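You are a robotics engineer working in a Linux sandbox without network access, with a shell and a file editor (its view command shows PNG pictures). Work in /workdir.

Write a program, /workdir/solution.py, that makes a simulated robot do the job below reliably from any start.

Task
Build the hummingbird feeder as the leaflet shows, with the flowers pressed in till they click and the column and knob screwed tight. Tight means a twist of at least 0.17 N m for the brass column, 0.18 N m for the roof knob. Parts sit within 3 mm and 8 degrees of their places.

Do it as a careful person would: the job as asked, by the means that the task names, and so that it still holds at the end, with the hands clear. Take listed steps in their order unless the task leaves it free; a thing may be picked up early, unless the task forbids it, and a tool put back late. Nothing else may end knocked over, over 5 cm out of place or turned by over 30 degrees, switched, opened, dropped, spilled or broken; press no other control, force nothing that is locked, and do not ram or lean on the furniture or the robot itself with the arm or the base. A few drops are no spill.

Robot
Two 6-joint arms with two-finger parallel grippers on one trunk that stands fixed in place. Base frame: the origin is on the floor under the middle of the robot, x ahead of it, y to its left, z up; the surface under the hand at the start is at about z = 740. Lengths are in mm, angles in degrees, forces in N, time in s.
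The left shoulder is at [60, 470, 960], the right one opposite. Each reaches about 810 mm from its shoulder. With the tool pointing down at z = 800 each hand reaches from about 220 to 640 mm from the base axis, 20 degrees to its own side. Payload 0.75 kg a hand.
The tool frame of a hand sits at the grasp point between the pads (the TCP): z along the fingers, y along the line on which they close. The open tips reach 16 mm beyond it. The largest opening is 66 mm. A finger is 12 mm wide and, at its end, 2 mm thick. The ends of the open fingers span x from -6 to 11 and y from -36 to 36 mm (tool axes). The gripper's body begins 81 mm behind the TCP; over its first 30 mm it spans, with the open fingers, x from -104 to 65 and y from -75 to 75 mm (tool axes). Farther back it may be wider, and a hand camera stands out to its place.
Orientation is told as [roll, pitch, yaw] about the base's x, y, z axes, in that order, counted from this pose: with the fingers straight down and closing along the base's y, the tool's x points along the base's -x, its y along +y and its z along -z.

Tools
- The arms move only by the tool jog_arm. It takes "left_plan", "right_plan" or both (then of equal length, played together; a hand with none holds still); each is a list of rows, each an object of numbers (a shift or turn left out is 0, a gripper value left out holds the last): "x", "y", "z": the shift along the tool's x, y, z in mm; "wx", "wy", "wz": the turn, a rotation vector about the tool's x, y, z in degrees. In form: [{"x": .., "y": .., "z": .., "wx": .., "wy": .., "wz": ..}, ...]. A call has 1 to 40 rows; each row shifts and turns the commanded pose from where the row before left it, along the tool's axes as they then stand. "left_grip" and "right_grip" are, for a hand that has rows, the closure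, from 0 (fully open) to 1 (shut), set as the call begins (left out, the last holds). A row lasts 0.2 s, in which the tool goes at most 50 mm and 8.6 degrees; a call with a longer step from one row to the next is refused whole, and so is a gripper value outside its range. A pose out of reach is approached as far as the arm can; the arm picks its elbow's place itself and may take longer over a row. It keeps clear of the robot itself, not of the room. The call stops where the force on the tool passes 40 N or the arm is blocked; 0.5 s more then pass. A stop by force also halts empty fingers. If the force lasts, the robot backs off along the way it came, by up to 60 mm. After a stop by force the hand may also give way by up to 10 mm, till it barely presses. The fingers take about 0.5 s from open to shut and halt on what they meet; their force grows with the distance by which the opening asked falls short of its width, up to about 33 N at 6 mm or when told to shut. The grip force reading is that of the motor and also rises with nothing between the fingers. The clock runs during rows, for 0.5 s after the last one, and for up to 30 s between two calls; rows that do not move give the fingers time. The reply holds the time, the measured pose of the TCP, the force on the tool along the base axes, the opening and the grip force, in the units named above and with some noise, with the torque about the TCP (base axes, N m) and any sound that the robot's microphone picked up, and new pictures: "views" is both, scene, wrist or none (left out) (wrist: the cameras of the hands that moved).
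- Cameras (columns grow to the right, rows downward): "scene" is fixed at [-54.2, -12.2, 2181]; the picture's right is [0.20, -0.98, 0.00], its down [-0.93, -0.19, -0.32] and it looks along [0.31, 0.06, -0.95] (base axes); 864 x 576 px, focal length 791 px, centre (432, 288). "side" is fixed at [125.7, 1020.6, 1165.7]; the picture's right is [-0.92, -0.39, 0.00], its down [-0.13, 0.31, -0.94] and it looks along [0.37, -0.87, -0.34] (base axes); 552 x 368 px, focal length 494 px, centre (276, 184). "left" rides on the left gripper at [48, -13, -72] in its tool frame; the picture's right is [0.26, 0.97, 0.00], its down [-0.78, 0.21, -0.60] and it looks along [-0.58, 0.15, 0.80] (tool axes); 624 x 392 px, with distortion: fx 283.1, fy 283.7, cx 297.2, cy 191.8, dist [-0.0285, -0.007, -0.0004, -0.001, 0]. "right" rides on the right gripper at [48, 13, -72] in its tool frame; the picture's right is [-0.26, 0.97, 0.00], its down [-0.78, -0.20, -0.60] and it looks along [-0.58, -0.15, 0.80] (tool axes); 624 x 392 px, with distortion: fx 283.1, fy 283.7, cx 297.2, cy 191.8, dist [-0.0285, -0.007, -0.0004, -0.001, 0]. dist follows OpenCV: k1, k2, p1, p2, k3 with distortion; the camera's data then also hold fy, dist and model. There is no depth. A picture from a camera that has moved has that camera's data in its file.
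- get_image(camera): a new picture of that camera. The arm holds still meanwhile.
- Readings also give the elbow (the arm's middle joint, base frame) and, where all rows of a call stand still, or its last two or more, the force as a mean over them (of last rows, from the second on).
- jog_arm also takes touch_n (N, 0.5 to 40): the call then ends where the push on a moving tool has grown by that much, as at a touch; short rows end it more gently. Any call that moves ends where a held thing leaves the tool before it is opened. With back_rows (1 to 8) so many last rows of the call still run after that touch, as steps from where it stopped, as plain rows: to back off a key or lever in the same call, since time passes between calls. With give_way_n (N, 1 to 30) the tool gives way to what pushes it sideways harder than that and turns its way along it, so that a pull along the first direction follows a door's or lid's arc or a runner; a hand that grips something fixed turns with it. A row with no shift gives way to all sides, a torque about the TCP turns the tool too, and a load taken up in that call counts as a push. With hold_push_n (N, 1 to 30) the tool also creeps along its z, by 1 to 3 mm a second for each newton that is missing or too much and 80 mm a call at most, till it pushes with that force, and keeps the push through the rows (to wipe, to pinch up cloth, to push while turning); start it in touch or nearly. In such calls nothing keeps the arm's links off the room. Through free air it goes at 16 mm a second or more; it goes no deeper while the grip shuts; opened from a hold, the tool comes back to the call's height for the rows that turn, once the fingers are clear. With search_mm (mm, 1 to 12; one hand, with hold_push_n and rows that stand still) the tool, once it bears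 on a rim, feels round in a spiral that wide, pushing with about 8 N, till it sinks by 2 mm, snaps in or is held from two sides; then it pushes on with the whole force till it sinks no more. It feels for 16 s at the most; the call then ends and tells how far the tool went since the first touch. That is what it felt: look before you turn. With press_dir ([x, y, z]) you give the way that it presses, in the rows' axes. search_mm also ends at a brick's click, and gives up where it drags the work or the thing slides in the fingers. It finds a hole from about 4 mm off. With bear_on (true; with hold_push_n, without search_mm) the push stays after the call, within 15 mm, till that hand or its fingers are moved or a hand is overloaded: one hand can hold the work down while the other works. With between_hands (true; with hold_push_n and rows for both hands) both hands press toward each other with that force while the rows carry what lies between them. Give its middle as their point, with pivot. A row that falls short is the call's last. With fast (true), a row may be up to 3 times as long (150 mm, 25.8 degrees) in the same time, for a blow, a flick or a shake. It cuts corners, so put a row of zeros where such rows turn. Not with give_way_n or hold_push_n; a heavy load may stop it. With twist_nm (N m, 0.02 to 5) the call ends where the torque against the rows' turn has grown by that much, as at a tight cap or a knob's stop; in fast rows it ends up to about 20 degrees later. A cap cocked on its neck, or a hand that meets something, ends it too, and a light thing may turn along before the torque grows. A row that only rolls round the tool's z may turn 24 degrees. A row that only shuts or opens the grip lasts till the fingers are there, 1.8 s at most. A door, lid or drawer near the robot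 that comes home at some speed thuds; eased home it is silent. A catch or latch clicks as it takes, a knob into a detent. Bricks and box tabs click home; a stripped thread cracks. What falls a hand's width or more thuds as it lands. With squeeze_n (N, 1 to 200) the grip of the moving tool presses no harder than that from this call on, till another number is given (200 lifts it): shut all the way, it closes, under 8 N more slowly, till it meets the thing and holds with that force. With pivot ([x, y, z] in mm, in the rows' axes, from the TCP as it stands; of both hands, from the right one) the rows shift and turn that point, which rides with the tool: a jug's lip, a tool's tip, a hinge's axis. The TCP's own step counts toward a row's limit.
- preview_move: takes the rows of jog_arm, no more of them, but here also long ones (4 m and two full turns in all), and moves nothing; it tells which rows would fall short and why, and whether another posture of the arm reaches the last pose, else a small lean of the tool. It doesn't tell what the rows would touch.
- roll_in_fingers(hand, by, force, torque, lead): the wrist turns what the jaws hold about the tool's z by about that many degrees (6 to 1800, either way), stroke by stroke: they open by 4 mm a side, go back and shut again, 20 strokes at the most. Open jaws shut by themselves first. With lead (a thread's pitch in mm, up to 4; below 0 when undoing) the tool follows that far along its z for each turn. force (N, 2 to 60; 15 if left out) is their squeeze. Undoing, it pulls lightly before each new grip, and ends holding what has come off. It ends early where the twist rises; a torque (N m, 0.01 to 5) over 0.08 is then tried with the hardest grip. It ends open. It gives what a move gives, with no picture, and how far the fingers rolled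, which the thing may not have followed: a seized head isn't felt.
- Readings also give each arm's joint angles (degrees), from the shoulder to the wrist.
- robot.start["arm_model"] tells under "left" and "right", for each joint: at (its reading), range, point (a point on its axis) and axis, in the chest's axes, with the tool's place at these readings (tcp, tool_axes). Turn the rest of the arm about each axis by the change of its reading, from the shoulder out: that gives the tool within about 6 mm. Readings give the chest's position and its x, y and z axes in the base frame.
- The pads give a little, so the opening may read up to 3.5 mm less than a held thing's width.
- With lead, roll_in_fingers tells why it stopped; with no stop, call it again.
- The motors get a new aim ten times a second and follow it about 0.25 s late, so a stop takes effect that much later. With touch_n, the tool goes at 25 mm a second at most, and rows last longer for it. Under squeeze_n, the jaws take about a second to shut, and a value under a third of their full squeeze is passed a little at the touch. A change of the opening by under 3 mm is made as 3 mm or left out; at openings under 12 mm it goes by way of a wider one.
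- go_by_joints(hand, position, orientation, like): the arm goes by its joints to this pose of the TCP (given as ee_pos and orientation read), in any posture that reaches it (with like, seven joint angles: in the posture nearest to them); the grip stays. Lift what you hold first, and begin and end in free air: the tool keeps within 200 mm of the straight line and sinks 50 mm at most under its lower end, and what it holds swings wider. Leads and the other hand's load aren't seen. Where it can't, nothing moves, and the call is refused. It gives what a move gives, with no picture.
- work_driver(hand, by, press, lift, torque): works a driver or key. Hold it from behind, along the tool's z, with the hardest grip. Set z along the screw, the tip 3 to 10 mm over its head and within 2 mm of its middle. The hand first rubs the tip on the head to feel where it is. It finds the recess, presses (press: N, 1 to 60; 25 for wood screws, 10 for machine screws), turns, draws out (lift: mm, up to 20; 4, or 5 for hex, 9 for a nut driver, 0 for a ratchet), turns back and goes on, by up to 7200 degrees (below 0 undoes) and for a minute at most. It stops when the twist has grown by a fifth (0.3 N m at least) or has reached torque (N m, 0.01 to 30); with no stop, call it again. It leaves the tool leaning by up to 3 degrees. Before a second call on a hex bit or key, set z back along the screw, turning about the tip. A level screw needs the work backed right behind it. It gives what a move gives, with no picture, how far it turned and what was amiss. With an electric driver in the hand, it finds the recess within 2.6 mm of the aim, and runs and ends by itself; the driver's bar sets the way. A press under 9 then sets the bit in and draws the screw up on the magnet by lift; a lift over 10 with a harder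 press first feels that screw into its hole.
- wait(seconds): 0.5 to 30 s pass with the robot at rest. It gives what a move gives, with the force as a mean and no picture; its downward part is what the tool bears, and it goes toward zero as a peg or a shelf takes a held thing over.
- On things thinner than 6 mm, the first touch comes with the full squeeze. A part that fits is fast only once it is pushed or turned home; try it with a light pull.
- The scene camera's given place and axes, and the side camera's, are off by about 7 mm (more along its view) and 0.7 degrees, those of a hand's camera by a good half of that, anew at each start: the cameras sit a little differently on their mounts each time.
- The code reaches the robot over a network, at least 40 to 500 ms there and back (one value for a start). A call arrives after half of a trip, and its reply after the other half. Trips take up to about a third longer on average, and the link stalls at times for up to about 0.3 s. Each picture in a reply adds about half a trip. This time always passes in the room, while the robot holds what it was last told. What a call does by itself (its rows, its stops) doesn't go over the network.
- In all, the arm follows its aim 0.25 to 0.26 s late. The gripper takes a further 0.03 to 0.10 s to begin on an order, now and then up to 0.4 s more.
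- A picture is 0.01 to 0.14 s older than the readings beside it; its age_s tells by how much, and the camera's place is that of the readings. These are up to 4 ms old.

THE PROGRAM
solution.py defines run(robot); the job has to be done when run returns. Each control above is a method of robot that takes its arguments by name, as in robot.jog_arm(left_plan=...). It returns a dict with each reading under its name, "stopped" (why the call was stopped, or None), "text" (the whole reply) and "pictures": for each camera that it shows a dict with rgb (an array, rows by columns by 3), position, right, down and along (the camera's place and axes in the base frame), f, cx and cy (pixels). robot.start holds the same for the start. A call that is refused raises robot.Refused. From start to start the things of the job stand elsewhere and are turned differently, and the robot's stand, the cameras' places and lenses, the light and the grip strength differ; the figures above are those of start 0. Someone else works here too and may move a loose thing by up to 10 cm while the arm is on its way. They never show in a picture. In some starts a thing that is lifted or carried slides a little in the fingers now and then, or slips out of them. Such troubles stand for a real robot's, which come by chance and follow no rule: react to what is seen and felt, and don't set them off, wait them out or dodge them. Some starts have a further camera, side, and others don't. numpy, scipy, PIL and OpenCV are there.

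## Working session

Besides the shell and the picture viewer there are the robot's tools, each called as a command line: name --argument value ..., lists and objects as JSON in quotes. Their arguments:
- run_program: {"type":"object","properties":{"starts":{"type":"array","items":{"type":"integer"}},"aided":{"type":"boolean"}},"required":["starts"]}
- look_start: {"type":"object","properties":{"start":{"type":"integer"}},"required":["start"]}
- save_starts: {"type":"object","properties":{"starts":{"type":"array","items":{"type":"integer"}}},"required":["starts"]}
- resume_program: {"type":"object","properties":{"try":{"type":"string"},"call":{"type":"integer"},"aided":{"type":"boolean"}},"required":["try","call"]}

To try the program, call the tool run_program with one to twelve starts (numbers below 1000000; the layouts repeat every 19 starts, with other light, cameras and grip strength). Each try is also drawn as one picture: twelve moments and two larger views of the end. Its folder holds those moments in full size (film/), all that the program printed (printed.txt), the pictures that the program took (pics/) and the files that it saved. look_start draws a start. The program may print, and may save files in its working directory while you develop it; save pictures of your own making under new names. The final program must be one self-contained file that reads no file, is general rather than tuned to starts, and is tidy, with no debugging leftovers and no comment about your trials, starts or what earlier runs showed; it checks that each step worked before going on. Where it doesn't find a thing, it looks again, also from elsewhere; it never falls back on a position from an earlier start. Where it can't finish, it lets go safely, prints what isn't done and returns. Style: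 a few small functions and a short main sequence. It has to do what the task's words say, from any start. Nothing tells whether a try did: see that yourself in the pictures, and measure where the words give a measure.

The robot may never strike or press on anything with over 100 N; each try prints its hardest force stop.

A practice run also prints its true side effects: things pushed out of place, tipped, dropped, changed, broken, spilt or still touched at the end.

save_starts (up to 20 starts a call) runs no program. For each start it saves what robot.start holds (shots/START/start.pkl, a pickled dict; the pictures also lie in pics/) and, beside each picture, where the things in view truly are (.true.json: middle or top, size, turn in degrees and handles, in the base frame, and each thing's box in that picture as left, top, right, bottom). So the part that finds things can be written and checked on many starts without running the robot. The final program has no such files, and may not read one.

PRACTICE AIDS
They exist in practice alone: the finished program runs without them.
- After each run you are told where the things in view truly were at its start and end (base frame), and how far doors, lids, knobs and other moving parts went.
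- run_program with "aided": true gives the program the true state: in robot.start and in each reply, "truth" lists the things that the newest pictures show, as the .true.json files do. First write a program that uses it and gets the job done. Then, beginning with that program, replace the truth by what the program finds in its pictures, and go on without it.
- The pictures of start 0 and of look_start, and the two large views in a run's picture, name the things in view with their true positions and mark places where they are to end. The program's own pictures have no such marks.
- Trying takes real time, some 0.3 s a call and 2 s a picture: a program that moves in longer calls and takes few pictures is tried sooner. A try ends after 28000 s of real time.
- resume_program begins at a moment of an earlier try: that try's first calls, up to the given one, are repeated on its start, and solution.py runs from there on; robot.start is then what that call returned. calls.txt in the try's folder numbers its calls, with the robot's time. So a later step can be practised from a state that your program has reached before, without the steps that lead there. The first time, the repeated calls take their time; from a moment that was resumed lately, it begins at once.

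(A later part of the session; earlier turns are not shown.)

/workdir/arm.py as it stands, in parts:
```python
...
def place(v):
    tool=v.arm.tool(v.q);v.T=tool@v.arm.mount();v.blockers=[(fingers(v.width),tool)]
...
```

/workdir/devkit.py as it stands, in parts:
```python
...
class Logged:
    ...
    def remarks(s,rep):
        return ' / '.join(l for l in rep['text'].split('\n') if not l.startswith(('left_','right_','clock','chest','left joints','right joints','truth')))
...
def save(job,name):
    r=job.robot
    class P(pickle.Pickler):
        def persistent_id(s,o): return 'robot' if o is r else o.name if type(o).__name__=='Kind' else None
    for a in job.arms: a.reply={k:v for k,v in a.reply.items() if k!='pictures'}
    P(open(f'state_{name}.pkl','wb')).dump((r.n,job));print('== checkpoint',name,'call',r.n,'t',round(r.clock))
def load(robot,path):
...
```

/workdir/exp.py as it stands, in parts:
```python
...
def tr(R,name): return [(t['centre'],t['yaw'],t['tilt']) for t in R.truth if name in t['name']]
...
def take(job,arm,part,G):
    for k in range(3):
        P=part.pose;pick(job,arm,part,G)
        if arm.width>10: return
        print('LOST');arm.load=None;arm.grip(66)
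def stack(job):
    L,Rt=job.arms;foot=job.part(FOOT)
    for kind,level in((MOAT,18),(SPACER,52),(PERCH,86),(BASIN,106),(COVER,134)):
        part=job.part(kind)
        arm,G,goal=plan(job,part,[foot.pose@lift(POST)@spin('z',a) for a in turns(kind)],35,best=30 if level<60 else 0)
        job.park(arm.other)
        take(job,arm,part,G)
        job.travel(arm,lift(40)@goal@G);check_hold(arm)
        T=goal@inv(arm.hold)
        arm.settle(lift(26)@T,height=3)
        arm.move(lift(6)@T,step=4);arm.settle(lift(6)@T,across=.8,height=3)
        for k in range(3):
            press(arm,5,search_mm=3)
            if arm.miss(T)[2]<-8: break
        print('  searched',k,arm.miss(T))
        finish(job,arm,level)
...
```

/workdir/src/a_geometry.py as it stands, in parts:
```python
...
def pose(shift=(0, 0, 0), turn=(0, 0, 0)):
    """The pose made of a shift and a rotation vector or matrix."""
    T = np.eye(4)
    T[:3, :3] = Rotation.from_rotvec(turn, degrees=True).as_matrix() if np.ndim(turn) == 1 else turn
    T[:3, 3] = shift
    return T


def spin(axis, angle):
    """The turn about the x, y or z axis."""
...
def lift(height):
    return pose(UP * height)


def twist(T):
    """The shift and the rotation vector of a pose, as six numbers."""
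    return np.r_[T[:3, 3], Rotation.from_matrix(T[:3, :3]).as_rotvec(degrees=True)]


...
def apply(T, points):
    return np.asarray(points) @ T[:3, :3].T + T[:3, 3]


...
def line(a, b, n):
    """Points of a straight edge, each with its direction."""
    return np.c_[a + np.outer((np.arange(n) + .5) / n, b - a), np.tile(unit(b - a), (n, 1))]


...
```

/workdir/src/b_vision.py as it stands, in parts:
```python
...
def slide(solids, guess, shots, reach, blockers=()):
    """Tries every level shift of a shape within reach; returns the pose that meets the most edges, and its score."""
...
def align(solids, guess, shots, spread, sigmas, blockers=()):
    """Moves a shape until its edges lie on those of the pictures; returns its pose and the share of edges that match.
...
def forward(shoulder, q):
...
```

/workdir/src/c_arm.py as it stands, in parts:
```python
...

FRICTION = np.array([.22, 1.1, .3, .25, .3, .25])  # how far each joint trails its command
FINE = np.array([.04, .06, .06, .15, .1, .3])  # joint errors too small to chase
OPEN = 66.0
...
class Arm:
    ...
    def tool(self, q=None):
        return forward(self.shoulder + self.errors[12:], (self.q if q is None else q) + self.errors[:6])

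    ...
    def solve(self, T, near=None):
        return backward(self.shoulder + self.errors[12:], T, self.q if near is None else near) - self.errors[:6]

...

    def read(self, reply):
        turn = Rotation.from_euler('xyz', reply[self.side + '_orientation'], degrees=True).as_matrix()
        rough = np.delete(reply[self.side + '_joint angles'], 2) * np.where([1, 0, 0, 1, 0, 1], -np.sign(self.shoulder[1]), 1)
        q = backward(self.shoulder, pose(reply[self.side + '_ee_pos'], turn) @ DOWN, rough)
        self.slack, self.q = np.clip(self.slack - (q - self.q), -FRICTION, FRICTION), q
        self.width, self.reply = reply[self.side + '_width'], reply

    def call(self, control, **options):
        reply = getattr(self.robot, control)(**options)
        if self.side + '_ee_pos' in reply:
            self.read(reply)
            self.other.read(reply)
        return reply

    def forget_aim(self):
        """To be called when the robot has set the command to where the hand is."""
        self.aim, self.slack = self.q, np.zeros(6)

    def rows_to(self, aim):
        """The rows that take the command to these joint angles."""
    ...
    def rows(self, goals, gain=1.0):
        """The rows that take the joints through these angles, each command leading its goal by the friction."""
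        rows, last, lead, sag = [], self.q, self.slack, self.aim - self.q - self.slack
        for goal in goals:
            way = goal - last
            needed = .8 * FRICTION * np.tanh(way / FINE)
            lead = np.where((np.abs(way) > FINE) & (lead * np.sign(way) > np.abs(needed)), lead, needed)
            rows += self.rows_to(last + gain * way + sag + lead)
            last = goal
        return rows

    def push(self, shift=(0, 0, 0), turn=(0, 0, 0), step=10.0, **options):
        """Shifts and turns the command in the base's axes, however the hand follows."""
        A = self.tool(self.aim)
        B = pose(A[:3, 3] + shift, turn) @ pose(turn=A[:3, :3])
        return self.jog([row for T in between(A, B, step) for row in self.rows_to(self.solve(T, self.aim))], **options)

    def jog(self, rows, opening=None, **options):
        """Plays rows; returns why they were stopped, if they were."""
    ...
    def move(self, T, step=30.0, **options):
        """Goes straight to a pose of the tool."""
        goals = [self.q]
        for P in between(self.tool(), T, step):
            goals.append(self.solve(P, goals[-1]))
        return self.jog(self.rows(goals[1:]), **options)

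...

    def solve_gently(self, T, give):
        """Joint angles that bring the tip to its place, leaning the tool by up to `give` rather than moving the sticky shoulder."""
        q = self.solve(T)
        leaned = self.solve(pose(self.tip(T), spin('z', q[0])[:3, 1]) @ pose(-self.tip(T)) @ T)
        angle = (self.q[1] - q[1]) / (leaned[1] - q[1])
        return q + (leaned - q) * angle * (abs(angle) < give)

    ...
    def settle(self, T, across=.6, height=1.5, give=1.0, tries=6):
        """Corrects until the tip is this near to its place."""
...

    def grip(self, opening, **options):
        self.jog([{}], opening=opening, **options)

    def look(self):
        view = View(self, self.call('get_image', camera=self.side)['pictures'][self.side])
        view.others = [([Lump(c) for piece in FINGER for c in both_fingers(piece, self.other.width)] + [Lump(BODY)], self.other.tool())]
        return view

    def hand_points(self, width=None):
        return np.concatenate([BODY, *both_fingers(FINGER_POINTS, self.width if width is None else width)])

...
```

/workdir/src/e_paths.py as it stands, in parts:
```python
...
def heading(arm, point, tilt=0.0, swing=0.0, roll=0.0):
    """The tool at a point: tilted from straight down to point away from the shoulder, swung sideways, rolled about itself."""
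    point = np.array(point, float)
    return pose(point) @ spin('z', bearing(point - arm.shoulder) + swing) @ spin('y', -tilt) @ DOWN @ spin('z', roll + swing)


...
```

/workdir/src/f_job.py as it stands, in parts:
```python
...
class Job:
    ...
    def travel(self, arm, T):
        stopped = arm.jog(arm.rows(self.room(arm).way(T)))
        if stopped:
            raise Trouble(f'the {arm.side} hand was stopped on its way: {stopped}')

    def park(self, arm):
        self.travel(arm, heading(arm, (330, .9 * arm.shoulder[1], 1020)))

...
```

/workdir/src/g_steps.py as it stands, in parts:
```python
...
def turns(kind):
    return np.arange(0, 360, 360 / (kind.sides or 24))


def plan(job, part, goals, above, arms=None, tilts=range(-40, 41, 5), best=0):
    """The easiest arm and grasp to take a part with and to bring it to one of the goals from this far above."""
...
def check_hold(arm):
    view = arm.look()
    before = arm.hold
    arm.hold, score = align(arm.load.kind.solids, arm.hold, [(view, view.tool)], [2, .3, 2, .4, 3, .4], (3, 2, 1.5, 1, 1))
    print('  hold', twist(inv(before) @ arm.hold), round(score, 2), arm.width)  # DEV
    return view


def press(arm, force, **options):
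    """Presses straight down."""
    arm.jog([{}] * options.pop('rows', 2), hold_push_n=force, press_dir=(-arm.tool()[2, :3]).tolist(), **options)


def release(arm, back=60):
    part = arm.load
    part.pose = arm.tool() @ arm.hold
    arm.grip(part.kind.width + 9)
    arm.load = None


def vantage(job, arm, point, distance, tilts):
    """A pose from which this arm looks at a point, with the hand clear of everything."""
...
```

resume_program --try "012_start0" --call 81 --aided true

```text
start 0: the program ran to its end; ended at 399 s after 144 calls; force stops 0; side effects: wfeeder moat is still touched; picture: runs/018_start0/film.png
truly, at the start (base frame, mm): feeder foot middle [535.0, 43.0, 824.0], turned -90.0 degrees; ant moat middle [390.0, 308.0, 757.0], turned -125.0 degrees; bamboo spacer middle [503.0, 305.0, 757.0], turned 70.0 degrees; perch ring middle [500.0, 472.0, 750.0], turned 92.0 degrees; nectar basin middle [546.0, 194.0, 754.0], turned -86.0 degrees; feeder cover middle [549.0, -109.0, 750.0], turned -86.0 degrees; feeder roof middle [538.0, -267.0, 757.0], turned -90.0 degrees; feeder flower middle [363.0, -202.0, 753.0], turned 90.0 degrees; feeder flower middle [428.0, 136.0, 753.0], turned 38.0 degrees; feeder flower middle [327.0, -88.0, 753.0], turned -63.0 degrees; feeder flower middle [404.0, 34.0, 753.0], turned -102.0 degrees; brass column middle [346.0, -154.0, 751.0], turned -180.0 degrees; roof knob middle [436.0, -325.0, 763.0], turned 165.0 degrees; shaft cap middle [435.0, -441.0, 758.0], turned -90.0 degrees; crab trap leaflet middle [731.0, -157.0, 873.0], turned 90.0 degrees
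truly, at the end (base frame, mm): feeder foot middle [514.0, 20.0, 824.0], turned -134.0 degrees; ant moat middle [514.0, 19.0, 916.0], turned 136.0 degrees; bamboo spacer middle [503.0, 305.0, 757.0], turned 70.0 degrees; perch ring middle [500.0, 472.0, 750.0], turned 92.0 degrees; nectar basin middle [546.0, 194.0, 754.0], turned -86.0 degrees; feeder cover middle [549.0, -109.0, 750.0], turned -86.0 degrees; feeder roof middle [538.0, -267.0, 757.0], turned -90.0 degrees; feeder flower middle [363.0, -202.0, 753.0], turned 90.0 degrees; feeder flower middle [428.0, 136.0, 753.0], turned 38.0 degrees; feeder flower middle [327.0, -88.0, 753.0], turned -63.0 degrees; feeder flower middle [404.0, 34.0, 753.0], turned -102.0 degrees; brass column middle [346.0, -154.0, 751.0], turned -180.0 degrees; roof knob middle [436.0, -325.0, 763.0], turned 165.0 degrees; crab trap leaflet middle [731.0, -157.0, 873.0], turned 90.0 degrees; hummingbird feeder leaflet middle [729.0, 267.0, 873.0], turned -90.0 degrees; shaft cap middle [435.0, -441.0, 758.0], turned -90.0 degrees
  plan ant moat left 37 tilt 30 [ -44.   30.  115.   49.   50. -127.] [-47.  43.  54.   8.  54.   1.]
  seen [-0.54 -0.53 -0.04 -0.38  0.06 -1.65] 0.64 gripped 25.1 [ 1.11 -2.    0.2 ]
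  hold [-0.73  0.02  1.79 -0.49 -1.29  0.06] 0.45 25.1
[ 0.32 -0.43 24.54  0.39  0.31 -0.15]
[-0.66  0.86  2.69  0.26  0.3   0.06]
[0.37 0.52 2.34 0.3  0.1  0.06]
 foot [-0.15  1.31] 0.72 part [-0.12  0.07 -0.2  -1.38 -1.29  0.01] 0.51
0 0 [0.7 0.1 3. ] [ 1.  -0.4 -1.6] [-0.2 -0.1  0.1] [1.2, -1.4, 1.6] 6 45.13
0 -1 [ 1.2 -0.9  3.5] [ 0.1 -0.1 -9.8] [0.1 0.3 0.1] [5.5, -5.5, 3.0] 6 45.44
0 1 [1.4 1.2 4.8] [ 0.5 -0.  -3. ] [0.1 0.6 0.1] [2.2, -2.1, 2.1] 6 45.73
0 -2 [-0.2 -1.7  1.5] [-0.3 -1.1 -4.9] [ 0.   1.1 -0.1] [2.2, -2.9, 2.0] 6 46.15
0 -3 [-0.3 -1.6  1.7] [-0.1 -1.5 -5.2] [-0.   1.1 -0. ] [2.4, -3.1, 1.0] 2 46.11
-1 0 [-0.4 -0.6  3.8] [ 0.5 -0.3 -0.3] [-0.2  1.1  0.1] [1.4, -1.9, 2.1] 6 46.28
-1 -1 [-0.9 -0.3 -7.9] [-0.5 -0.1 -2.4] [-0.1  1.7  0. ] [1.0, -0.3, -5.5] 6 46.65
-1 1 [-0.8  0.5  3.7] [-0.3 -0.3 -2.1] [0.  0.1 0.1] [5.8, -7.1, 1.2] 4 44.8
-1 -2 [-1.2  0.2  4.3] [ 1.1 -0.4  1.3] [ 0.1 -0.4  0.1] [6.1, -6.4, 1.5] 6 44.73
-1 -3 [-1.5 -2.   1.8] [ 1.2 -1.8 -0.2] [-0.  -0.6 -0. ] [5.2, -5.4, 4.3] 6 44.45
1 0 [-1.   0.3  1.4] [ 0.4 -0.3 -4.1] [-0.  -0.7 -0. ] [4.6, -4.9, 0.3] 6 44.31
1 -1 [ 0.4 -0.5  1.9] [ 0.5 -0.5 -2.7] [ 0.  -0.9  0.3] [3.1, -4.3, 0.9] 6 44.18
 foot [-0.24  1.25] 0.73 part [ 0.03  0.18 -0.88 -0.45 -0.49  0.  ] 0.6
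1 1 [-0.3  0.3  4.1] [1.7 0.5 0.5] [-0.1 -1.6  0. ] [4.9, -5.1, 6.5] 6 43.63
1 -2 [ 1.1 -0.9  2.4] [-0.  -0.4 -4. ] [ 0.2 -1.6  0.2] [5.5, -7.1, 0.6] 6 43.42
1 -3 [ 1.  -1.2  4.5] [ 0.7 -1.5 -0.8] [ 0.  -2.1  0.2] [6.2, -6.4, 0.4] 6 42.94
2 0 [1.8 0.7 3.6] [ 1.1 -0.4  0.1] [-0.2 -2.4  0.1] [4.1, -4.4, 3.8] 6 42.7
2 -1 [ 0.2 -0.2  1.7] [ 0.9 -0.2 -2.3] [-0.1 -1.8  0.1] [2.4, -2.4, 1.4] 6 43.41
2 1 [0.3 1.3 1.1] [2.  1.5 1.4] [-0.2 -2.3  0.2] [2.2, -1.2, 5.8] 6 43.16
2 -2 [ 1.8 -1.1  2.9] [ 3.5 -0.9  1.4] [-0.2 -3.   0.1] [1.4, -3.0, 9.6] 6 42.86
2 -3 [ 1.6 -1.5  4.2] [ 3.6 -1.8  1.3] [-0.1 -1.2  0.2] [2.2, -2.5, 8.4] 4 44.62
== checkpoint pecks call 225 t 399
```

```bash
cd /workdir; ls runs/00[5-7]*/ | head -40; ls old
```

```text
runs/005_start0/:
calls.txt
film
film.png
log.pkl
pics
printed.txt
solution.py

runs/006_start0/:
calls.txt
film
film.png
log.pkl
pics
printed.txt
solution.py

runs/007_start0/:
calls.txt
film
film.png
log.pkl
pics
printed.txt
solution.py

runs/007_start3/:
calls.txt
film
film.png
log.pkl
pics
printed.txt
solution.py
ba1.py
ba2.py
ba3.py
ba4.py
c1.py
f1.py
f2.py
fing1.py
fing2.py
g1.py
g2.py
k1.py
kin0.py
```

```bash
cd /workdir; cat > solution.py <<'E'
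import sys
sys.path.insert(0,'/workdir')
from exp import *
def run(robot):
    R=Logged(robot);job=Job(R);L,Rt=job.arms;job.park(Rt);log=[];rng=np.random.default_rng(0)
    def rec(k): log.append((k,L.reply['clock'],L.aim.copy(),L.q.copy(),np.r_[L.reply['left_wrist_force'],L.reply['left_moment']]))
    for k,(p,tilt) in enumerate((((480,-20,1000),30),((380,80,1000),0),((380,300,930),0))):
        job.floor=880;job.travel(L,heading(L,p,tilt));base=L.aim.copy();rec(k)
        amp=np.array([.6,3.2,1.,.8,.9,.8])
        seq=[np.sin(2*np.pi*n/24)*amp for n in range(1,37)]+[rng.uniform(-1,1,6)*amp for n in range(20)]
        for n,d in enumerate(seq):
            L.jog(L.rows_to(base+d));rec(k)
            if n in(5,9,29): L.call('wait',seconds=4);rec(k)
    pickle.dump(log,open('log.pkl','wb'))
E
```

```text
(no output)
```

run_program --starts '[0,7]' --aided true

```text
start 0: the program ran to its end; ended at 242 s after 181 calls; force stops 0; side effects: none; picture: runs/019_start0/film.png
truly, at the start (base frame, mm): feeder foot middle [535.0, 43.0, 824.0], turned -90.0 degrees; ant moat middle [390.0, 308.0, 757.0], turned -125.0 degrees; bamboo spacer middle [503.0, 305.0, 757.0], turned 70.0 degrees; perch ring middle [500.0, 472.0, 750.0], turned 92.0 degrees; nectar basin middle [546.0, 194.0, 754.0], turned -86.0 degrees; feeder cover middle [549.0, -109.0, 750.0], turned -86.0 degrees; feeder roof middle [538.0, -267.0, 757.0], turned -90.0 degrees; feeder flower middle [363.0, -202.0, 753.0], turned 90.0 degrees; feeder flower middle [428.0, 136.0, 753.0], turned 38.0 degrees; feeder flower middle [327.0, -88.0, 753.0], turned -63.0 degrees; feeder flower middle [404.0, 34.0, 753.0], turned -102.0 degrees; brass column middle [346.0, -154.0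, 751.0], turned -180.0 degrees; roof knob middle [436.0, -325.0, 763.0], turned 165.0 degrees; shaft cap middle [435.0, -441.0, 758.0], turned -90.0 degrees; crab trap leaflet middle [731.0, -157.0, 873.0], turned 90.0 degrees
truly, at the end (base frame, mm): feeder foot middle [535.0, 43.0, 824.0], turned -90.0 degrees; ant moat middle [390.0, 308.0, 757.0], turned -125.0 degrees; bamboo spacer middle [503.0, 305.0, 757.0], turned 70.0 degrees; perch ring middle [500.0, 472.0, 750.0], turned 92.0 degrees; nectar basin middle [546.0, 194.0, 754.0], turned -86.0 degrees; feeder cover middle [549.0, -109.0, 750.0], turned -86.0 degrees; feeder roof middle [538.0, -267.0, 757.0], turned -90.0 degrees; feeder flower middle [363.0, -202.0, 753.0], turned 90.0 degrees; feeder flower middle [428.0, 136.0, 753.0], turned 38.0 degrees; feeder flower middle [327.0, -88.0, 753.0], turned -63.0 degrees; feeder flower middle [404.0, 34.0, 753.0], turned -102.0 degrees; brass column middle [346.0, -154.0, 751.0], turned -180.0 degrees; roof knob middle [436.0, -325.0, 763.0], turned 165.0 degrees; shaft cap middle [435.0, -441.0, 758.0], turned -90.0 degrees; steel thumb nut middle [435.0, -511.0, 757.0], turned -90.0 degrees; little crank middle [500.0, -529.0, 781.0], turned -90.0 degrees

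start 7: the program ran to its end; ended at 198 s after 181 calls; force stops 0; side effects: none; picture: runs/019_start7/film.png
truly, at the start (base frame, mm): feeder foot middle [445.0, 58.0, 824.0], turned -97.0 degrees; ant moat middle [323.0, 246.0, 757.0], turned 138.0 degrees; bamboo spacer middle [294.0, 4.0, 757.0], turned 87.0 degrees; perch ring middle [481.0, 375.0, 750.0], turned -93.0 degrees; nectar basin middle [481.0, 212.0, 754.0], turned -88.0 degrees; feeder cover middle [474.0, -97.0, 750.0], turned -84.0 degrees; feeder roof middle [488.0, -267.0, 757.0], turned -90.0 degrees; feeder flower middle [412.0, -373.0, 753.0], turned -111.0 degrees; feeder flower middle [341.0, 130.0, 753.0], turned -51.0 degrees; feeder flower middle [293.0, -332.0, 753.0], turned 60.0 degrees; feeder flower middle [331.0, 57.0, 753.0], turned -155.0 degrees; brass column middle [312.0, -232.0, 752.0], turned 163.0 degrees; roof knob middle [492.0, -375.0, 755.0], turned 178.0 degrees; shaft cap middle [385.0, -441.0, 758.0], turned -90.0 degrees; steel thumb nut middle [385.0, -511.0, 757.0], turned -90.0 degrees; little crank middle [450.0, -529.0, 781.0], turned -90.0 degrees
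truly, at the end (base frame, mm): feeder foot middle [445.0, 58.0, 824.0], turned -97.0 degrees; ant moat middle [323.0, 246.0, 757.0], turned 138.0 degrees; bamboo spacer middle [294.0, 4.0, 757.0], turned 87.0 degrees; perch ring middle [481.0, 375.0, 750.0], turned -93.0 degrees; nectar basin middle [481.0, 212.0, 754.0], turned -88.0 degrees; feeder cover middle [474.0, -97.0, 750.0], turned -84.0 degrees; feeder roof middle [488.0, -267.0, 757.0], turned -90.0 degrees; feeder flower middle [412.0, -373.0, 753.0], turned -111.0 degrees; feeder flower middle [341.0, 130.0, 753.0], turned -51.0 degrees; feeder flower middle [293.0, -332.0, 753.0], turned 60.0 degrees; feeder flower middle [331.0, 57.0, 753.0], turned -155.0 degrees; brass column middle [312.0, -232.0, 752.0], turned 163.0 degrees; roof knob middle [492.0, -375.0, 755.0], turned 178.0 degrees; shaft cap middle [385.0, -441.0, 758.0], turned -90.0 degrees; steel thumb nut middle [385.0, -511.0, 757.0], turned -90.0 degrees; little crank middle [450.0, -529.0, 781.0], turned -90.0 degrees
```

```bash
cd /workdir; cat > plot.py <<'E'
import numpy as np,cv2
def panel(series,title='',size=(250,200)):
    W,H=size;im=np.full((H,W,3),255,np.uint8);P=np.concatenate([np.c_[s[0],s[1]] for s in series]);lo,hi=P.min(0),P.max(0);hi=np.maximum(hi,lo+1e-6)
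    f=lambda x,y:(int(10+(x-lo[0])/(hi[0]-lo[0])*(W-20)),int(H-12-(y-lo[1])/(hi[1]-lo[1])*(H-30)))
    cv2.line(im,f(lo[0],0),f(hi[0],0),(200,200,200));cv2.line(im,f(0,lo[1]),f(0,hi[1]),(200,200,200))
    for s,c in zip(series,[(0,0,220),(220,0,0),(0,150,0),(0,0,0),(200,0,200)]):
        pts=[f(x,y) for x,y in zip(s[0],s[1])]
        for p in pts: cv2.circle(im,p,2,c,-1)
        if len(s)>2: cv2.polylines(im,[np.array(pts)],False,c)
    cv2.putText(im,f'{title} x{lo[0]:.2f}..{hi[0]:.2f} y{lo[1]:.2f}..{hi[1]:.2f}',(2,11),0,.36,(0,0,0));cv2.rectangle(im,(0,0),(W-1,H-1),(128,128,128));return im
def grid(rows,out='v/m.png'): cv2.imwrite(out,np.vstack([np.hstack(r) for r in rows]))
E
cat > t1.py <<'E'
from exp import *
from plot import *
sh=np.array([60,470,960.])
def jac(q):
    T=forward(sh,q);J=[]
    for e in np.eye(6):
        U=forward(sh,q+e*1e-3);J.append(np.r_[(U-T)[:3,3]/1000/np.radians(1e-3),twist(U@inv(T))[3:]/1e-3])
    return np.array(J)
rows=[]
for st in(0,7):
    log=pickle.load(open(f'runs/019_start{st}/log.pkl','rb'));K,t,A,Q,F=map(np.array,zip(*log))
    tau=np.array([jac(q)@f for q,f in zip(Q,F)]);E=A-Q
    rows.append([panel([(Q[K==k,j][:40]-A[K==k,j][0],E[K==k,j][:40],1) for k in range(3)],f'e-q{j+1}') for j in range(6)])
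    rows.append([panel([(E[K==k,j],tau[K==k,j]) for k in range(3)],f'tau-e{j+1}') for j in range(6)])
    for j in range(6):
        print(st,j+1,[ (np.round(np.polyfit(tau[K==k,j],E[K==k,j],1),2).tolist(),np.std(E[K==k,j]-np.polyval(np.polyfit(tau[K==k,j],E[K==k,j],1),tau[K==k,j])).round(2)) for k in range(3)])
grid(rows)
E
python3 t1.py | sed 's/np.float64//g'
```

```text
0 1 [([0.06, -0.01], (0.15)), ([0.04, -0.05], (0.16)), ([-0.11, -0.12], (0.14))]
0 2 [([-0.4, -0.74], (1.12)), ([-0.53, -0.3], (1.02)), ([-1.04, 0.12], (0.5))]
0 3 [([-0.02, 0.51], (0.47)), ([-0.08, -0.12], (0.47)), ([-0.24, -0.11], (0.27))]
0 4 [([-0.5, 0.03], (0.15)), ([-0.51, 0.01], (0.13)), ([-0.62, 0.5], (0.12))]
0 5 [([-0.04, -0.43], (0.33)), ([0.01, 0.0], (0.32)), ([0.02, -0.0], (0.21))]
0 6 [([-5.01, 0.05], (0.2)), ([-2.78, 0.0], (0.2)), ([-1.39, -0.3], (0.22))]
7 1 [([-0.26, -0.07], (0.14)), ([-0.15, -0.17], (0.16)), ([-0.36, -0.27], (0.15))]
7 2 [([-0.33, -0.56], (1.05)), ([-0.58, -0.43], (0.89)), ([-1.03, 0.09], (0.59))]
7 3 [([-0.0, 0.26], (0.57)), ([-0.14, 0.14], (0.36)), ([-0.25, -0.08], (0.18))]
7 4 [([-0.48, 0.2], (0.15)), ([-0.29, 0.19], (0.14)), ([-0.68, 0.67], (0.12))]
7 5 [([-0.03, -0.3], (0.34)), ([0.01, -0.1], (0.3)), ([-0.03, 0.03], (0.28))]
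7 6 [([-3.84, -0.04], (0.24)), ([-1.52, -0.13], (0.21)), ([-2.48, -0.5], (0.21))]
```

View /workdir/v/m.png

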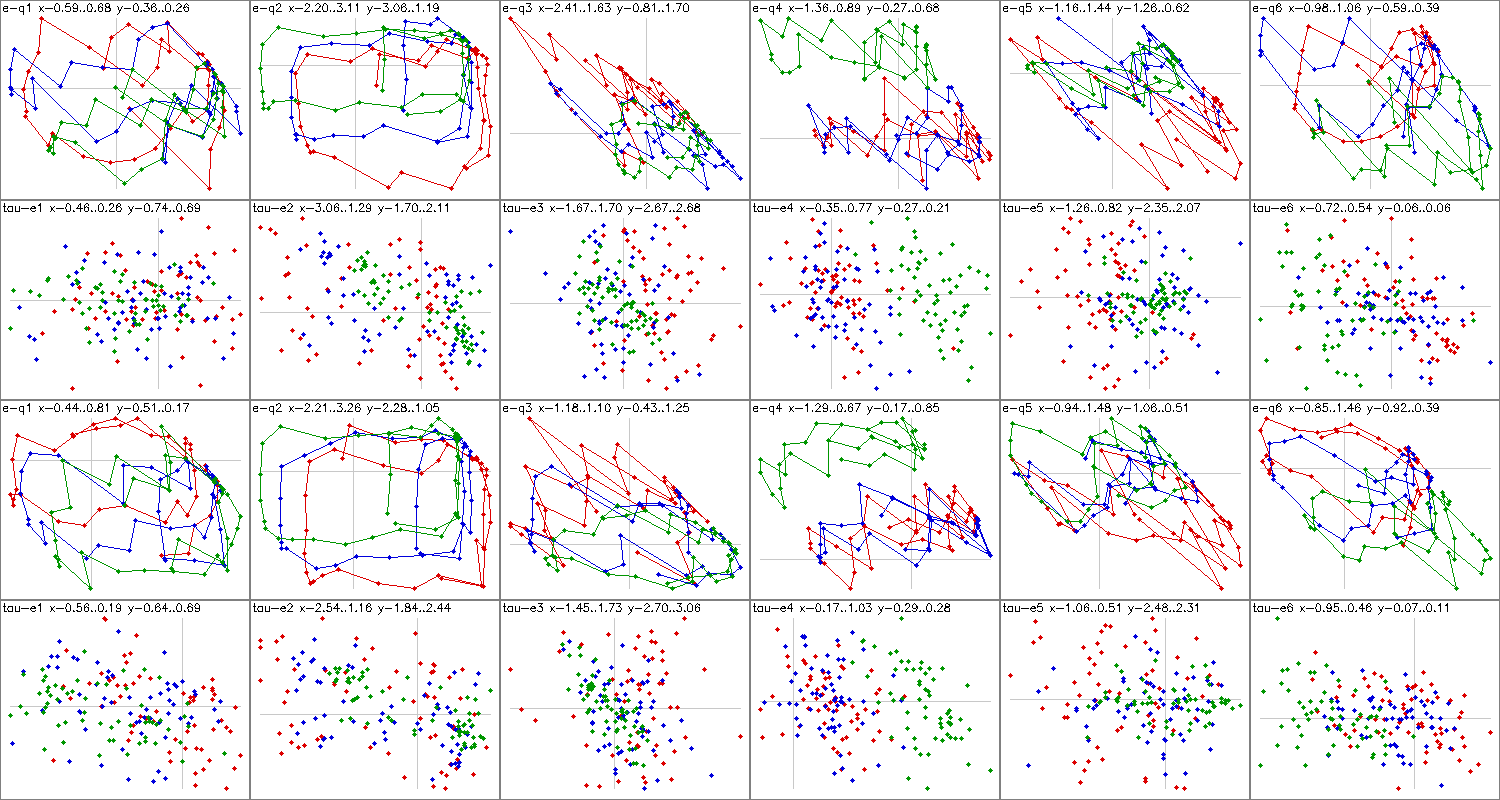

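```bash
cd /workdir; cat > t1.py <<'E'
from exp import *
from plot import *
sh=np.array([60,470,960.])
rows=[]
log=pickle.load(open(f'runs/019_start7/log.pkl','rb'));K,t,A,Q,F=map(np.array,zip(*log))
for js in((0,1,2),(3,4,5)):
  for k in(0,2):
    m=K==k;n=np.arange(m.sum())
    rows.append([panel([(n,A[m,j]-A[m,j][0],1),(n,Q[m,j]-A[m,j][0],1)],f'k{k} q{j+1}',(500,200)) for j in js])
m=K==0;n=np.arange(m.sum());X=np.array([twist(inv(forward(sh,a))@forward(sh,q)) for a,q in zip(A[m],Q[m])])
rows.append([panel([(n,X[:,j],1) for j in range(3)],'cart',(500,200)),panel([(n,X[:,j],1) for j in range(3,6)],'rot',(500,200)),panel([(n,F[m,j],1) for j in range(3)],'F',(500,200))])
grid(rows)
E
python3 t1.py
```

```text
(no output)
```

View /workdir/v/m.png

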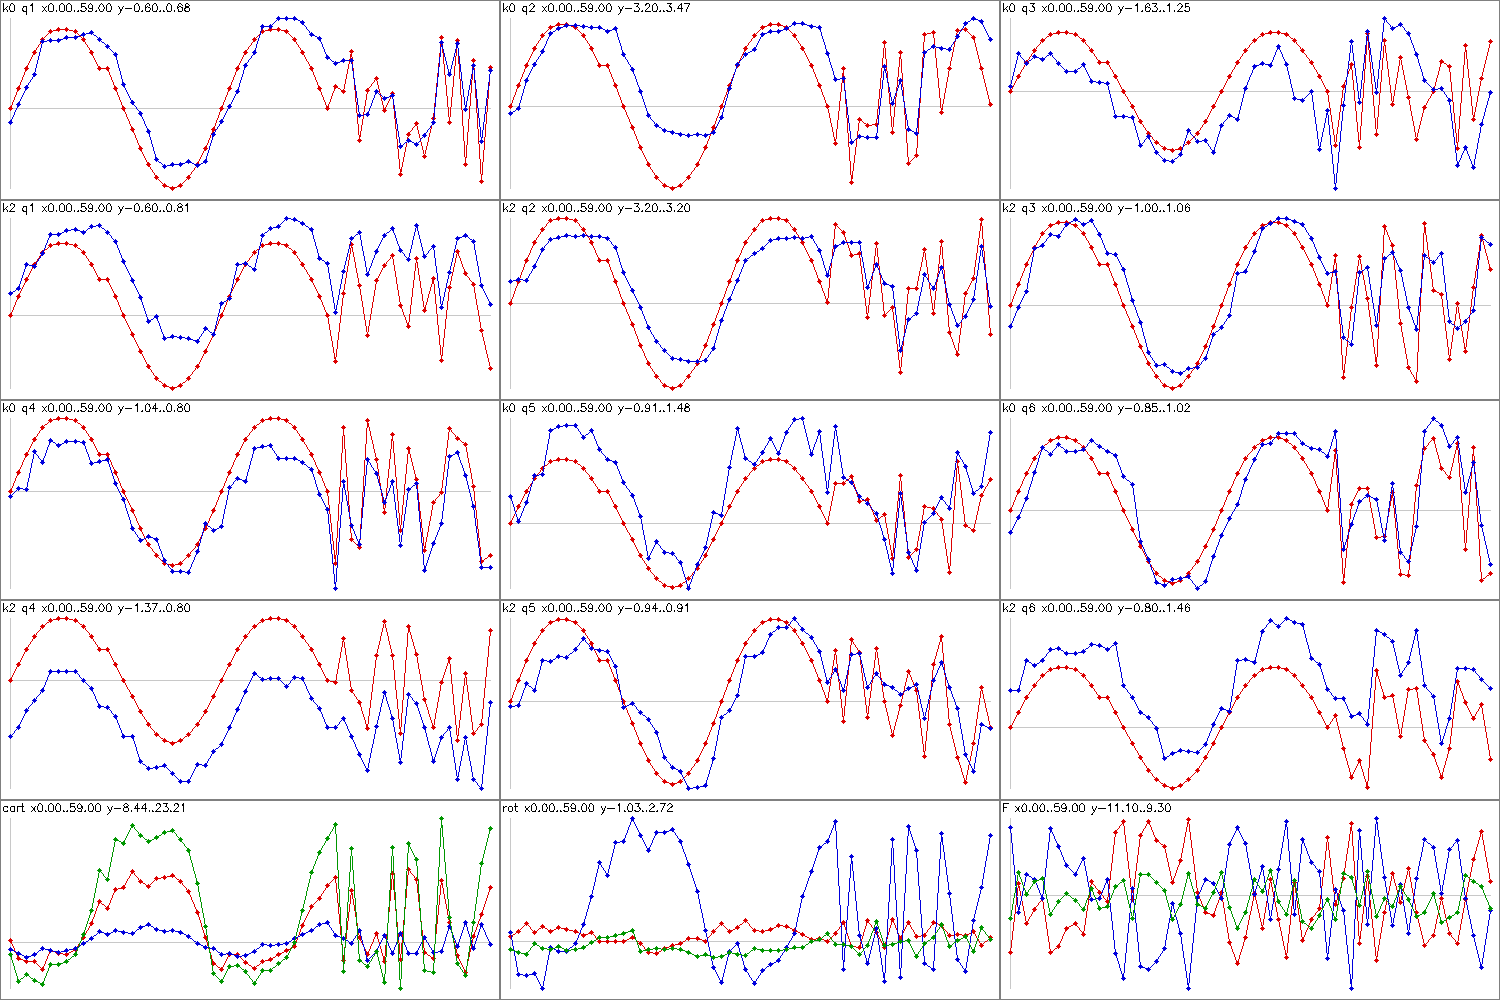

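```bash
cd /workdir
python3 - <<'E'
s=open('src/c_arm.py').read()
a=s.index('    def solve_gently(');b=s.index('    def grip(')
s=s[:a]+'''    def settle(self, T, across=.8, height=2.0, tries=6):
        """Corrects until the tip is this near to its place."""
        for _ in range(tries):
            miss = self.miss(T)
            if norm(miss[:2]) < across and abs(miss[2]) < height and norm(miss[3:]) < across + .3:
                return True
            self.jog(self.rows([self.solve(T)], gain=.75))
        return False

'''+s[b:]
s=s.replace("FRICTION = np.array([.22, 1.1, .3, .25, .3, .25])  # how far each joint trails its command\n","")
s=s.replace("np.clip(self.slack - (q - self.q), -FRICTION, FRICTION), q","np.clip(self.slack - (q - self.q), -self.friction(q), self.friction(q)), q")
s=s.replace("needed = .8 * FRICTION * np.tanh","needed = .8 * self.friction(goal) * np.tanh")
s=s.replace("    def read(self","""    def friction(self, q):
        \"\"\"How far each joint trails its command.\"\"\"
        return np.array([.2, max(.4, .003 * (norm(forward(0 * UP, q)[:2, 3]) - 120)), .3, .2, .25, .25])

    def read(self""")
open('src/c_arm.py','w').write(s)
s=open('src/g_steps.py').read()
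a=s.index('def press(');b=s.index('def release(')
s=s[:a]+'''def peck(arm, T, depth):
    """Sets the load down lightly at T; tells whether it sank this deep, and else lifts it again."""
    arm.settle(lift(4) @ T, tries=3)
    asked = -depth - 1.5
    arm.move(lift(asked) @ T, step=2)
    level = before = arm.miss(T)[2]
    log = [arm.miss(T)[:3].round(1)]  # DEV
    for _ in range(3):
        if level < -depth:
            break
        arm.push(-4 * UP, step=2)
        asked, before, level = asked - 4, level, arm.miss(T)[2]
        log.append(level.round(1))  # DEV
        if level > before - 1:
            break
    print('   peck', *log, arm.reply[arm.side + '_wrist_force'])  # DEV
    if level >= -depth:
        arm.move(lift(4 + level - asked) @ T, step=4)
    return level < -depth


def feel_in(arm, T, depth, tries=range(10)):
    """Pecks at T and round it until the load sinks in."""
    return any(peck(arm, pose(.45 * k ** .5 * spin('z', 137.5 * k)[:3, 0]) @ T, depth) for k in tries)


'''+s[b:]
open('src/g_steps.py','w').write(s)
s=open('exp.py').read()
a=s.index('def stack(')
s=s[:a]+'''def built(job):
    foot=job.part(FOOT);return [p for p in job.parts if norm((p.pose-foot.pose)[:2,3])<60 and p not in [a.load for a in job.arms]]
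def refit(job,views,blockers=()):
    foot=job.part(FOOT);on=built(job);shots=[(v,HERE) for v in views]
    solids=list(FOOT.solids)
    B=[(p.kind.solids,p.pose) for p in on if p is not foot]+list(blockers)
    T,s=slide(FOOT.solids,foot.pose,shots,5,B);T,s=align(FOOT.solids,T,shots,[3,3,.1,.1,.1,2],(3,2,1.5,1,1),B)
    D=T@inv(foot.pose);print('  refit',(T-foot.pose)[:2,3],twist(D)[5].round(1),round(s,2))
    for p in on: p.pose=D@p.pose
def observe(job,arm,point):
    job.travel(arm.other,vantage(job,arm.other,point,120,[45,55]));v=arm.other.look();job.shots.append(v)
    refit(job,[job.last[arm.side],v],[(arm.load.kind.solids,arm.tool()@arm.hold)])
    H,s=align(arm.load.kind.solids,arm.hold,[(v,arm.tool())],[.7,.3,.7,.3,.3,.1],(3,2,1.5,1,1));print('  observed',twist(inv(arm.hold)@H)[:3],round(s,2));arm.hold=H
def after(job,arm):
    job.last={a.side:a.look() for a in job.arms};job.shots+=job.last.values();refit(job,job.last.values())
def stack(job,kinds):
    L,Rt=job.arms;foot=job.part(FOOT)
    for kind,level in((MOAT,18),(SPACER,52),(PERCH,86),(BASIN,106),(COVER,134)):
        if kind not in kinds: continue
        part=job.part(kind)
        arm,G,goal=plan(job,part,[foot.pose@lift(POST)@spin('z',a) for a in turns(kind)],35,best=30 if level<60 else 0)
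        rel=inv(foot.pose)@goal
        job.park(arm.other)
        take(job,arm,part,G)
        job.travel(arm,lift(40)@goal@G);check_hold(arm)
        observe(job,arm,goal[:3,3])
        T=foot.pose@rel@inv(arm.hold)
        arm.settle(lift(26)@T,1.2,4)
        arm.move(lift(6)@T,step=4)
        assert feel_in(arm,T,4.5,range(20))
        T=pose([*arm.miss(T)[:2],0])@T;z=arm.miss(T)[2]
        P=apply(inv(arm.hold),arm.hand_points(part.kind.width+9));free=np.r_[P[(norm(P[:,:2],axis=1)<20)&(P[:,2]>60),2],999].min()
        low=max(level+1,STUD+6-free)-POST
        for h in np.linspace(z,low,2+int((z-low)/25))[1:]: arm.move(lift(h)@T,step=5)
        print('  lowered',round(low),arm.miss(T))
        release(arm);arm.move(arm.tool()@lift(-45),step=15);arm.move(lift(25)@arm.tool()@lift(-30),opening=66)
        part.pose=foot.pose@lift(level-POST)@rel
        job.travel(arm,vantage(job,arm,apply(foot.pose,[0,0,140]),80,[35]));after(job,arm)
'''
open('exp.py','w').write(s)
E
cat > solution.py <<'E'
import sys
sys.path.insert(0,'/workdir')
from exp import *
def run(robot):
    R=Logged(robot);job=load(R,'/workdir/runs/012_start0/state_foot.pkl')
    L,Rt=job.arms;foot=job.part(FOOT)
    for a in job.arms: a.read(robot.start)
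    L.call('go_by_joints',hand='left',position=[330,400,1020],orientation=[0,0,0],like=[10,0,0,90,0,90,10]);L.forget_aim()
    foot.pose,s=align(FOOT.solids,foot.pose,job.shots[:2]+job.shots[4:],[3,3,3,.1,.1,4],(4,3,2,1.5,1,1));job.last=dict(left=job.shots[0][0],right=job.shots[4][0]);job.shots=[]
    stack(job,(MOAT,SPACER,PERCH,BASIN,COVER));print(tr(R,'cover'),tr(R,'moat'));save(job,'stack')
    cover=job.part(COVER)
    part=[p for p in job.parts if p.kind is FLOWER and abs(p.pose[1,3]-34)<30][0]
    arm,G,goal=plan(job,part,[cover.pose@pose([*at,5])@spin('z',a) for at in PORTS for a in range(0,360,15)],20,[Rt])
    job.park(L);take(job,arm,part,G)
    job.travel(arm,lift(25)@goal@G);job.shots.append(check_hold(arm));T=goal@inv(arm.hold)
    job.travel(L,vantage(job,L,goal[:3,3],110,[55]));job.shots.append(L.look())
    arm.settle(lift(6)@T);save(job,'flower')
    arm.move(lift(-3)@T,step=2)
    for k in range(9):
        print(k,arm.miss(T),arm.reply['right_wrist_force'],R.remarks(arm.reply))
        if k%4==3: job.shots.append(L.look());print([t for t in tr(R,'flower') if t[0][2]>800],tr(R,'foot'))
        if arm.push(-3*UP,step=1.5): break
    job.shots.append(arm.look());save(job,'pressed')
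E
```

```text
(no output)
```

resume_program --try "012_start0" --call 81 --aided true

```text
start 0: the program crashed; ended at 543 s after 199 calls; force stops 1, the hardest at 40 N; side effects: none; picture: runs/020_start0/film.png
truly, at the start (base frame, mm): feeder foot middle [535.0, 43.0, 824.0], turned -90.0 degrees; ant moat middle [390.0, 308.0, 757.0], turned -125.0 degrees; bamboo spacer middle [503.0, 305.0, 757.0], turned 70.0 degrees; perch ring middle [500.0, 472.0, 750.0], turned 92.0 degrees; nectar basin middle [546.0, 194.0, 754.0], turned -86.0 degrees; feeder cover middle [549.0, -109.0, 750.0], turned -86.0 degrees; feeder roof middle [538.0, -267.0, 757.0], turned -90.0 degrees; feeder flower middle [363.0, -202.0, 753.0], turned 90.0 degrees; feeder flower middle [428.0, 136.0, 753.0], turned 38.0 degrees; feeder flower middle [327.0, -88.0, 753.0], turned -63.0 degrees; feeder flower middle [404.0, 34.0, 753.0], turned -102.0 degrees; brass column middle [346.0, -154.0, 751.0], turned -180.0 degrees; roof knob middle [436.0, -325.0, 763.0], turned 165.0 degrees; shaft cap middle [435.0, -441.0, 758.0], turned -90.0 degrees; crab trap leaflet middle [731.0, -157.0, 873.0], turned 90.0 degrees
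truly, at the end (base frame, mm): feeder foot middle [517.0, 24.0, 824.0], turned -131.0 degrees; ant moat middle [517.0, 24.0, 775.0], turned 139.0 degrees; bamboo spacer middle [517.0, 24.0, 809.0], turned 75.0 degrees; perch ring middle [517.0, 24.0, 836.0], turned -41.0 degrees; nectar basin middle [517.0, 24.0, 860.0], turned -131.0 degrees; feeder cover middle [517.0, 23.0, 884.0], turned -41.0 degrees; feeder roof middle [538.0, -267.0, 757.0], turned -90.0 degrees; feeder flower middle [363.0, -202.0, 753.0], turned 90.0 degrees; feeder flower middle [428.0, 136.0, 753.0], turned 38.0 degrees; feeder flower middle [327.0, -88.0, 753.0], turned -63.0 degrees; feeder flower middle [368.0, 116.0, 753.0], turned 149.0 degrees; brass column middle [346.0, -154.0, 751.0], turned -180.0 degrees; roof knob middle [436.0, -325.0, 763.0], turned 165.0 degrees; crab trap leaflet middle [731.0, -157.0, 873.0], turned 90.0 degrees; hummingbird feeder leaflet middle [729.0, 267.0, 873.0], turned -90.0 degrees
  hold [-0.51 -0.11  0.53  0.21  0.99 -0.03] 0.45 25.1
  refit [-0.21  0.12] 0.3 0.66
  observed [ 0.   -0.01 -1.01] 0.68
   peck [ 0.4 -1.  -5.4] [2.1, -2.5, 3.7]
  lowered -65 [ -0.39  -0.26 -63.51  -0.08  -0.08   0.09]
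  refit [-0.16 -0.11] 0.5 0.62
  plan basin left 31 tilt 30 [-39.  45.  85.  46.  34. -68.] [-47.  44.  55.   7.  54.   1.]
  seen [-0.66 -0.42  0.57  0.02  0.4   0.08] 0.81 gripped 25.1 [-0.87 -0.28 -0.08]
  hold [-0.58  0.23  0.49 -0.04 -0.07  0.08] 0.69 25.1
  refit [-0.08  0.44] 0.6 0.62
  observed [-0.12  0.01  0.96] 0.6
   peck [-0.2 -0.  -5. ] [-1.8, 2.0, 1.4]
  lowered -45 [  0.33  -0.16 -43.73  -0.02  -0.35   0.21]
  refit [ 0.13 -0.32] -0.2 0.58
  plan cover right 36 tilt 35 [ 44.  50.  77. -43.  30.  75.] [48. 45. 55. -1. 44.  4.]
  jog: right stops so far: 1, the hardest at 40 N / stopped in row 1 (right hand): the force on the tool passed its limit at 40 N (the readings are from after the stop); the commanded pose is now the measured one
  seen [-1.07  0.34 -0.73 -0.05  0.12 -0.05] 0.84 gripped 25.1 [ 3.74  2.58 11.09]
  hold [-0.23 -0.23 -0.2   0.   -0.22 -0.13] 0.34 25.1
  refit [3.65 5.89] 0.6 0.53
  observed [ 0.54 -0.22 -0.2 ] 0.44
   peck [ 0.8  0.4 -2.6] -6.6 [-0.8, 0.5, 12.9]
  lowered -17 [ 1.47  1.74 -6.84  0.84 -1.05  0.38]
  refit [-3.96 -6.22] -0.0 0.58
[([517.0, 23.0, 884.0], -41.0, 0)] [([517.0, 24.0, 775.0], 139.0, 0)]
== checkpoint stack call 247 t 493
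  plan flower right 20 tilt 20 [ 61.  55.  60. -19.  49.  55.] [48. 46. 50. -0. 63.  3.]
  seen [ 1.64 -0.6   0.16  0.01 -0.01 -0.11] 0.04 gripped 0.0 [-1.43 -1.8  -2.78]
LOST
  seen [ 1.05  0.07  0.08  0.   -0.01  1.69] 0.07 gripped 0.0 [0.22 0.31 0.73]
LOST
  seen [ 0.41  0.53  0.09 -0.   -0.01  1.92] 0.07 gripped 0.0 [-1.12 -2.04 -0.91]
LOST
Traceback (most recent call last):
  File "solution.py", line 15, in run
    job.travel(arm,lift(25)@goal@G);job.shots.append(check_hold(arm));T=goal@inv(arm.hold)
                                                     ~~~~~~~~~~^^^^^
  File "/workdir/src/g_steps.py", line 45, in check_hold
    arm.hold, score = align(arm.load.kind.solids, arm.hold, [(view, view.tool)], [2, .3, 2, .4, 3, .4], (3, 2, 1.5, 1, 1))
                            ^^^^^^^^^^^^^
AttributeError: 'NoneType' object has no attribute 'kind'
```

```bash
cd /workdir; grep -v 'plan\|seen' runs/020_start0/printed.txt | head -44 | cut -c1-130
```

```text
  hold [ 1.17  0.34 -0.85 -0.59 -0.8   0.25] 0.48 25.1
  refit [-0.06  0.06] -0.3 0.64
  observed [-0.39 -0.04 -0.73] 0.47
   peck [ 0.3 -0.9 -2. ] -5.7 [0.9, -1.3, 2.7]
  lowered -37 [ -0.26  -0.39 -38.63  -0.13  -0.09   0.11]
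  refit [-0.01 -0.33] -0.0 0.65
  hold [ 0.48  0.12  0.46 -0.12 -0.19 -0.  ] 0.83 28.8
  refit [-0.38  0.14] -0.2 0.67
  observed [0.19 0.01 0.91] 0.76
   peck [ 0.1  0.1 -3.7] -6.9 [3.3, -3.3, 2.0]
  lowered -95 [ -0.84   0.13 -97.16  -0.1    0.08  -0.04]
  refit [ 0.14 -0.31] -0.1 0.62
  hold [-0.51 -0.11  0.53  0.21  0.99 -0.03] 0.45 25.1
  refit [-0.21  0.12] 0.3 0.66
  observed [ 0.   -0.01 -1.01] 0.68
   peck [ 0.4 -1.  -5.4] [2.1, -2.5, 3.7]
  lowered -65 [ -0.39  -0.26 -63.51  -0.08  -0.08   0.09]
  refit [-0.16 -0.11] 0.5 0.62
  hold [-0.58  0.23  0.49 -0.04 -0.07  0.08] 0.69 25.1
  refit [-0.08  0.44] 0.6 0.62
  observed [-0.12  0.01  0.96] 0.6
   peck [-0.2 -0.  -5. ] [-1.8, 2.0, 1.4]
  lowered -45 [  0.33  -0.16 -43.73  -0.02  -0.35   0.21]
  refit [ 0.13 -0.32] -0.2 0.58
  jog: right stops so far: 1, the hardest at 40 N / stopped in row 1 (right hand): the force on the tool passed its limit at 40 N 
  hold [-0.23 -0.23 -0.2   0.   -0.22 -0.13] 0.34 25.1
  refit [3.65 5.89] 0.6 0.53
  observed [ 0.54 -0.22 -0.2 ] 0.44
   peck [ 0.8  0.4 -2.6] -6.6 [-0.8, 0.5, 12.9]
  lowered -17 [ 1.47  1.74 -6.84  0.84 -1.05  0.38]
  refit [-3.96 -6.22] -0.0 0.58
[([517.0, 23.0, 884.0], -41.0, 0)] [([517.0, 24.0, 775.0], 139.0, 0)]
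== checkpoint stack call 247 t 493
LOST
LOST
LOST
Traceback (most recent call last):
  File "solution.py", line 15, in run
    job.travel(arm,lift(25)@goal@G);job.shots.append(check_hold(arm));T=goal@inv(arm.hold)
                                                     ~~~~~~~~~~^^^^^
```

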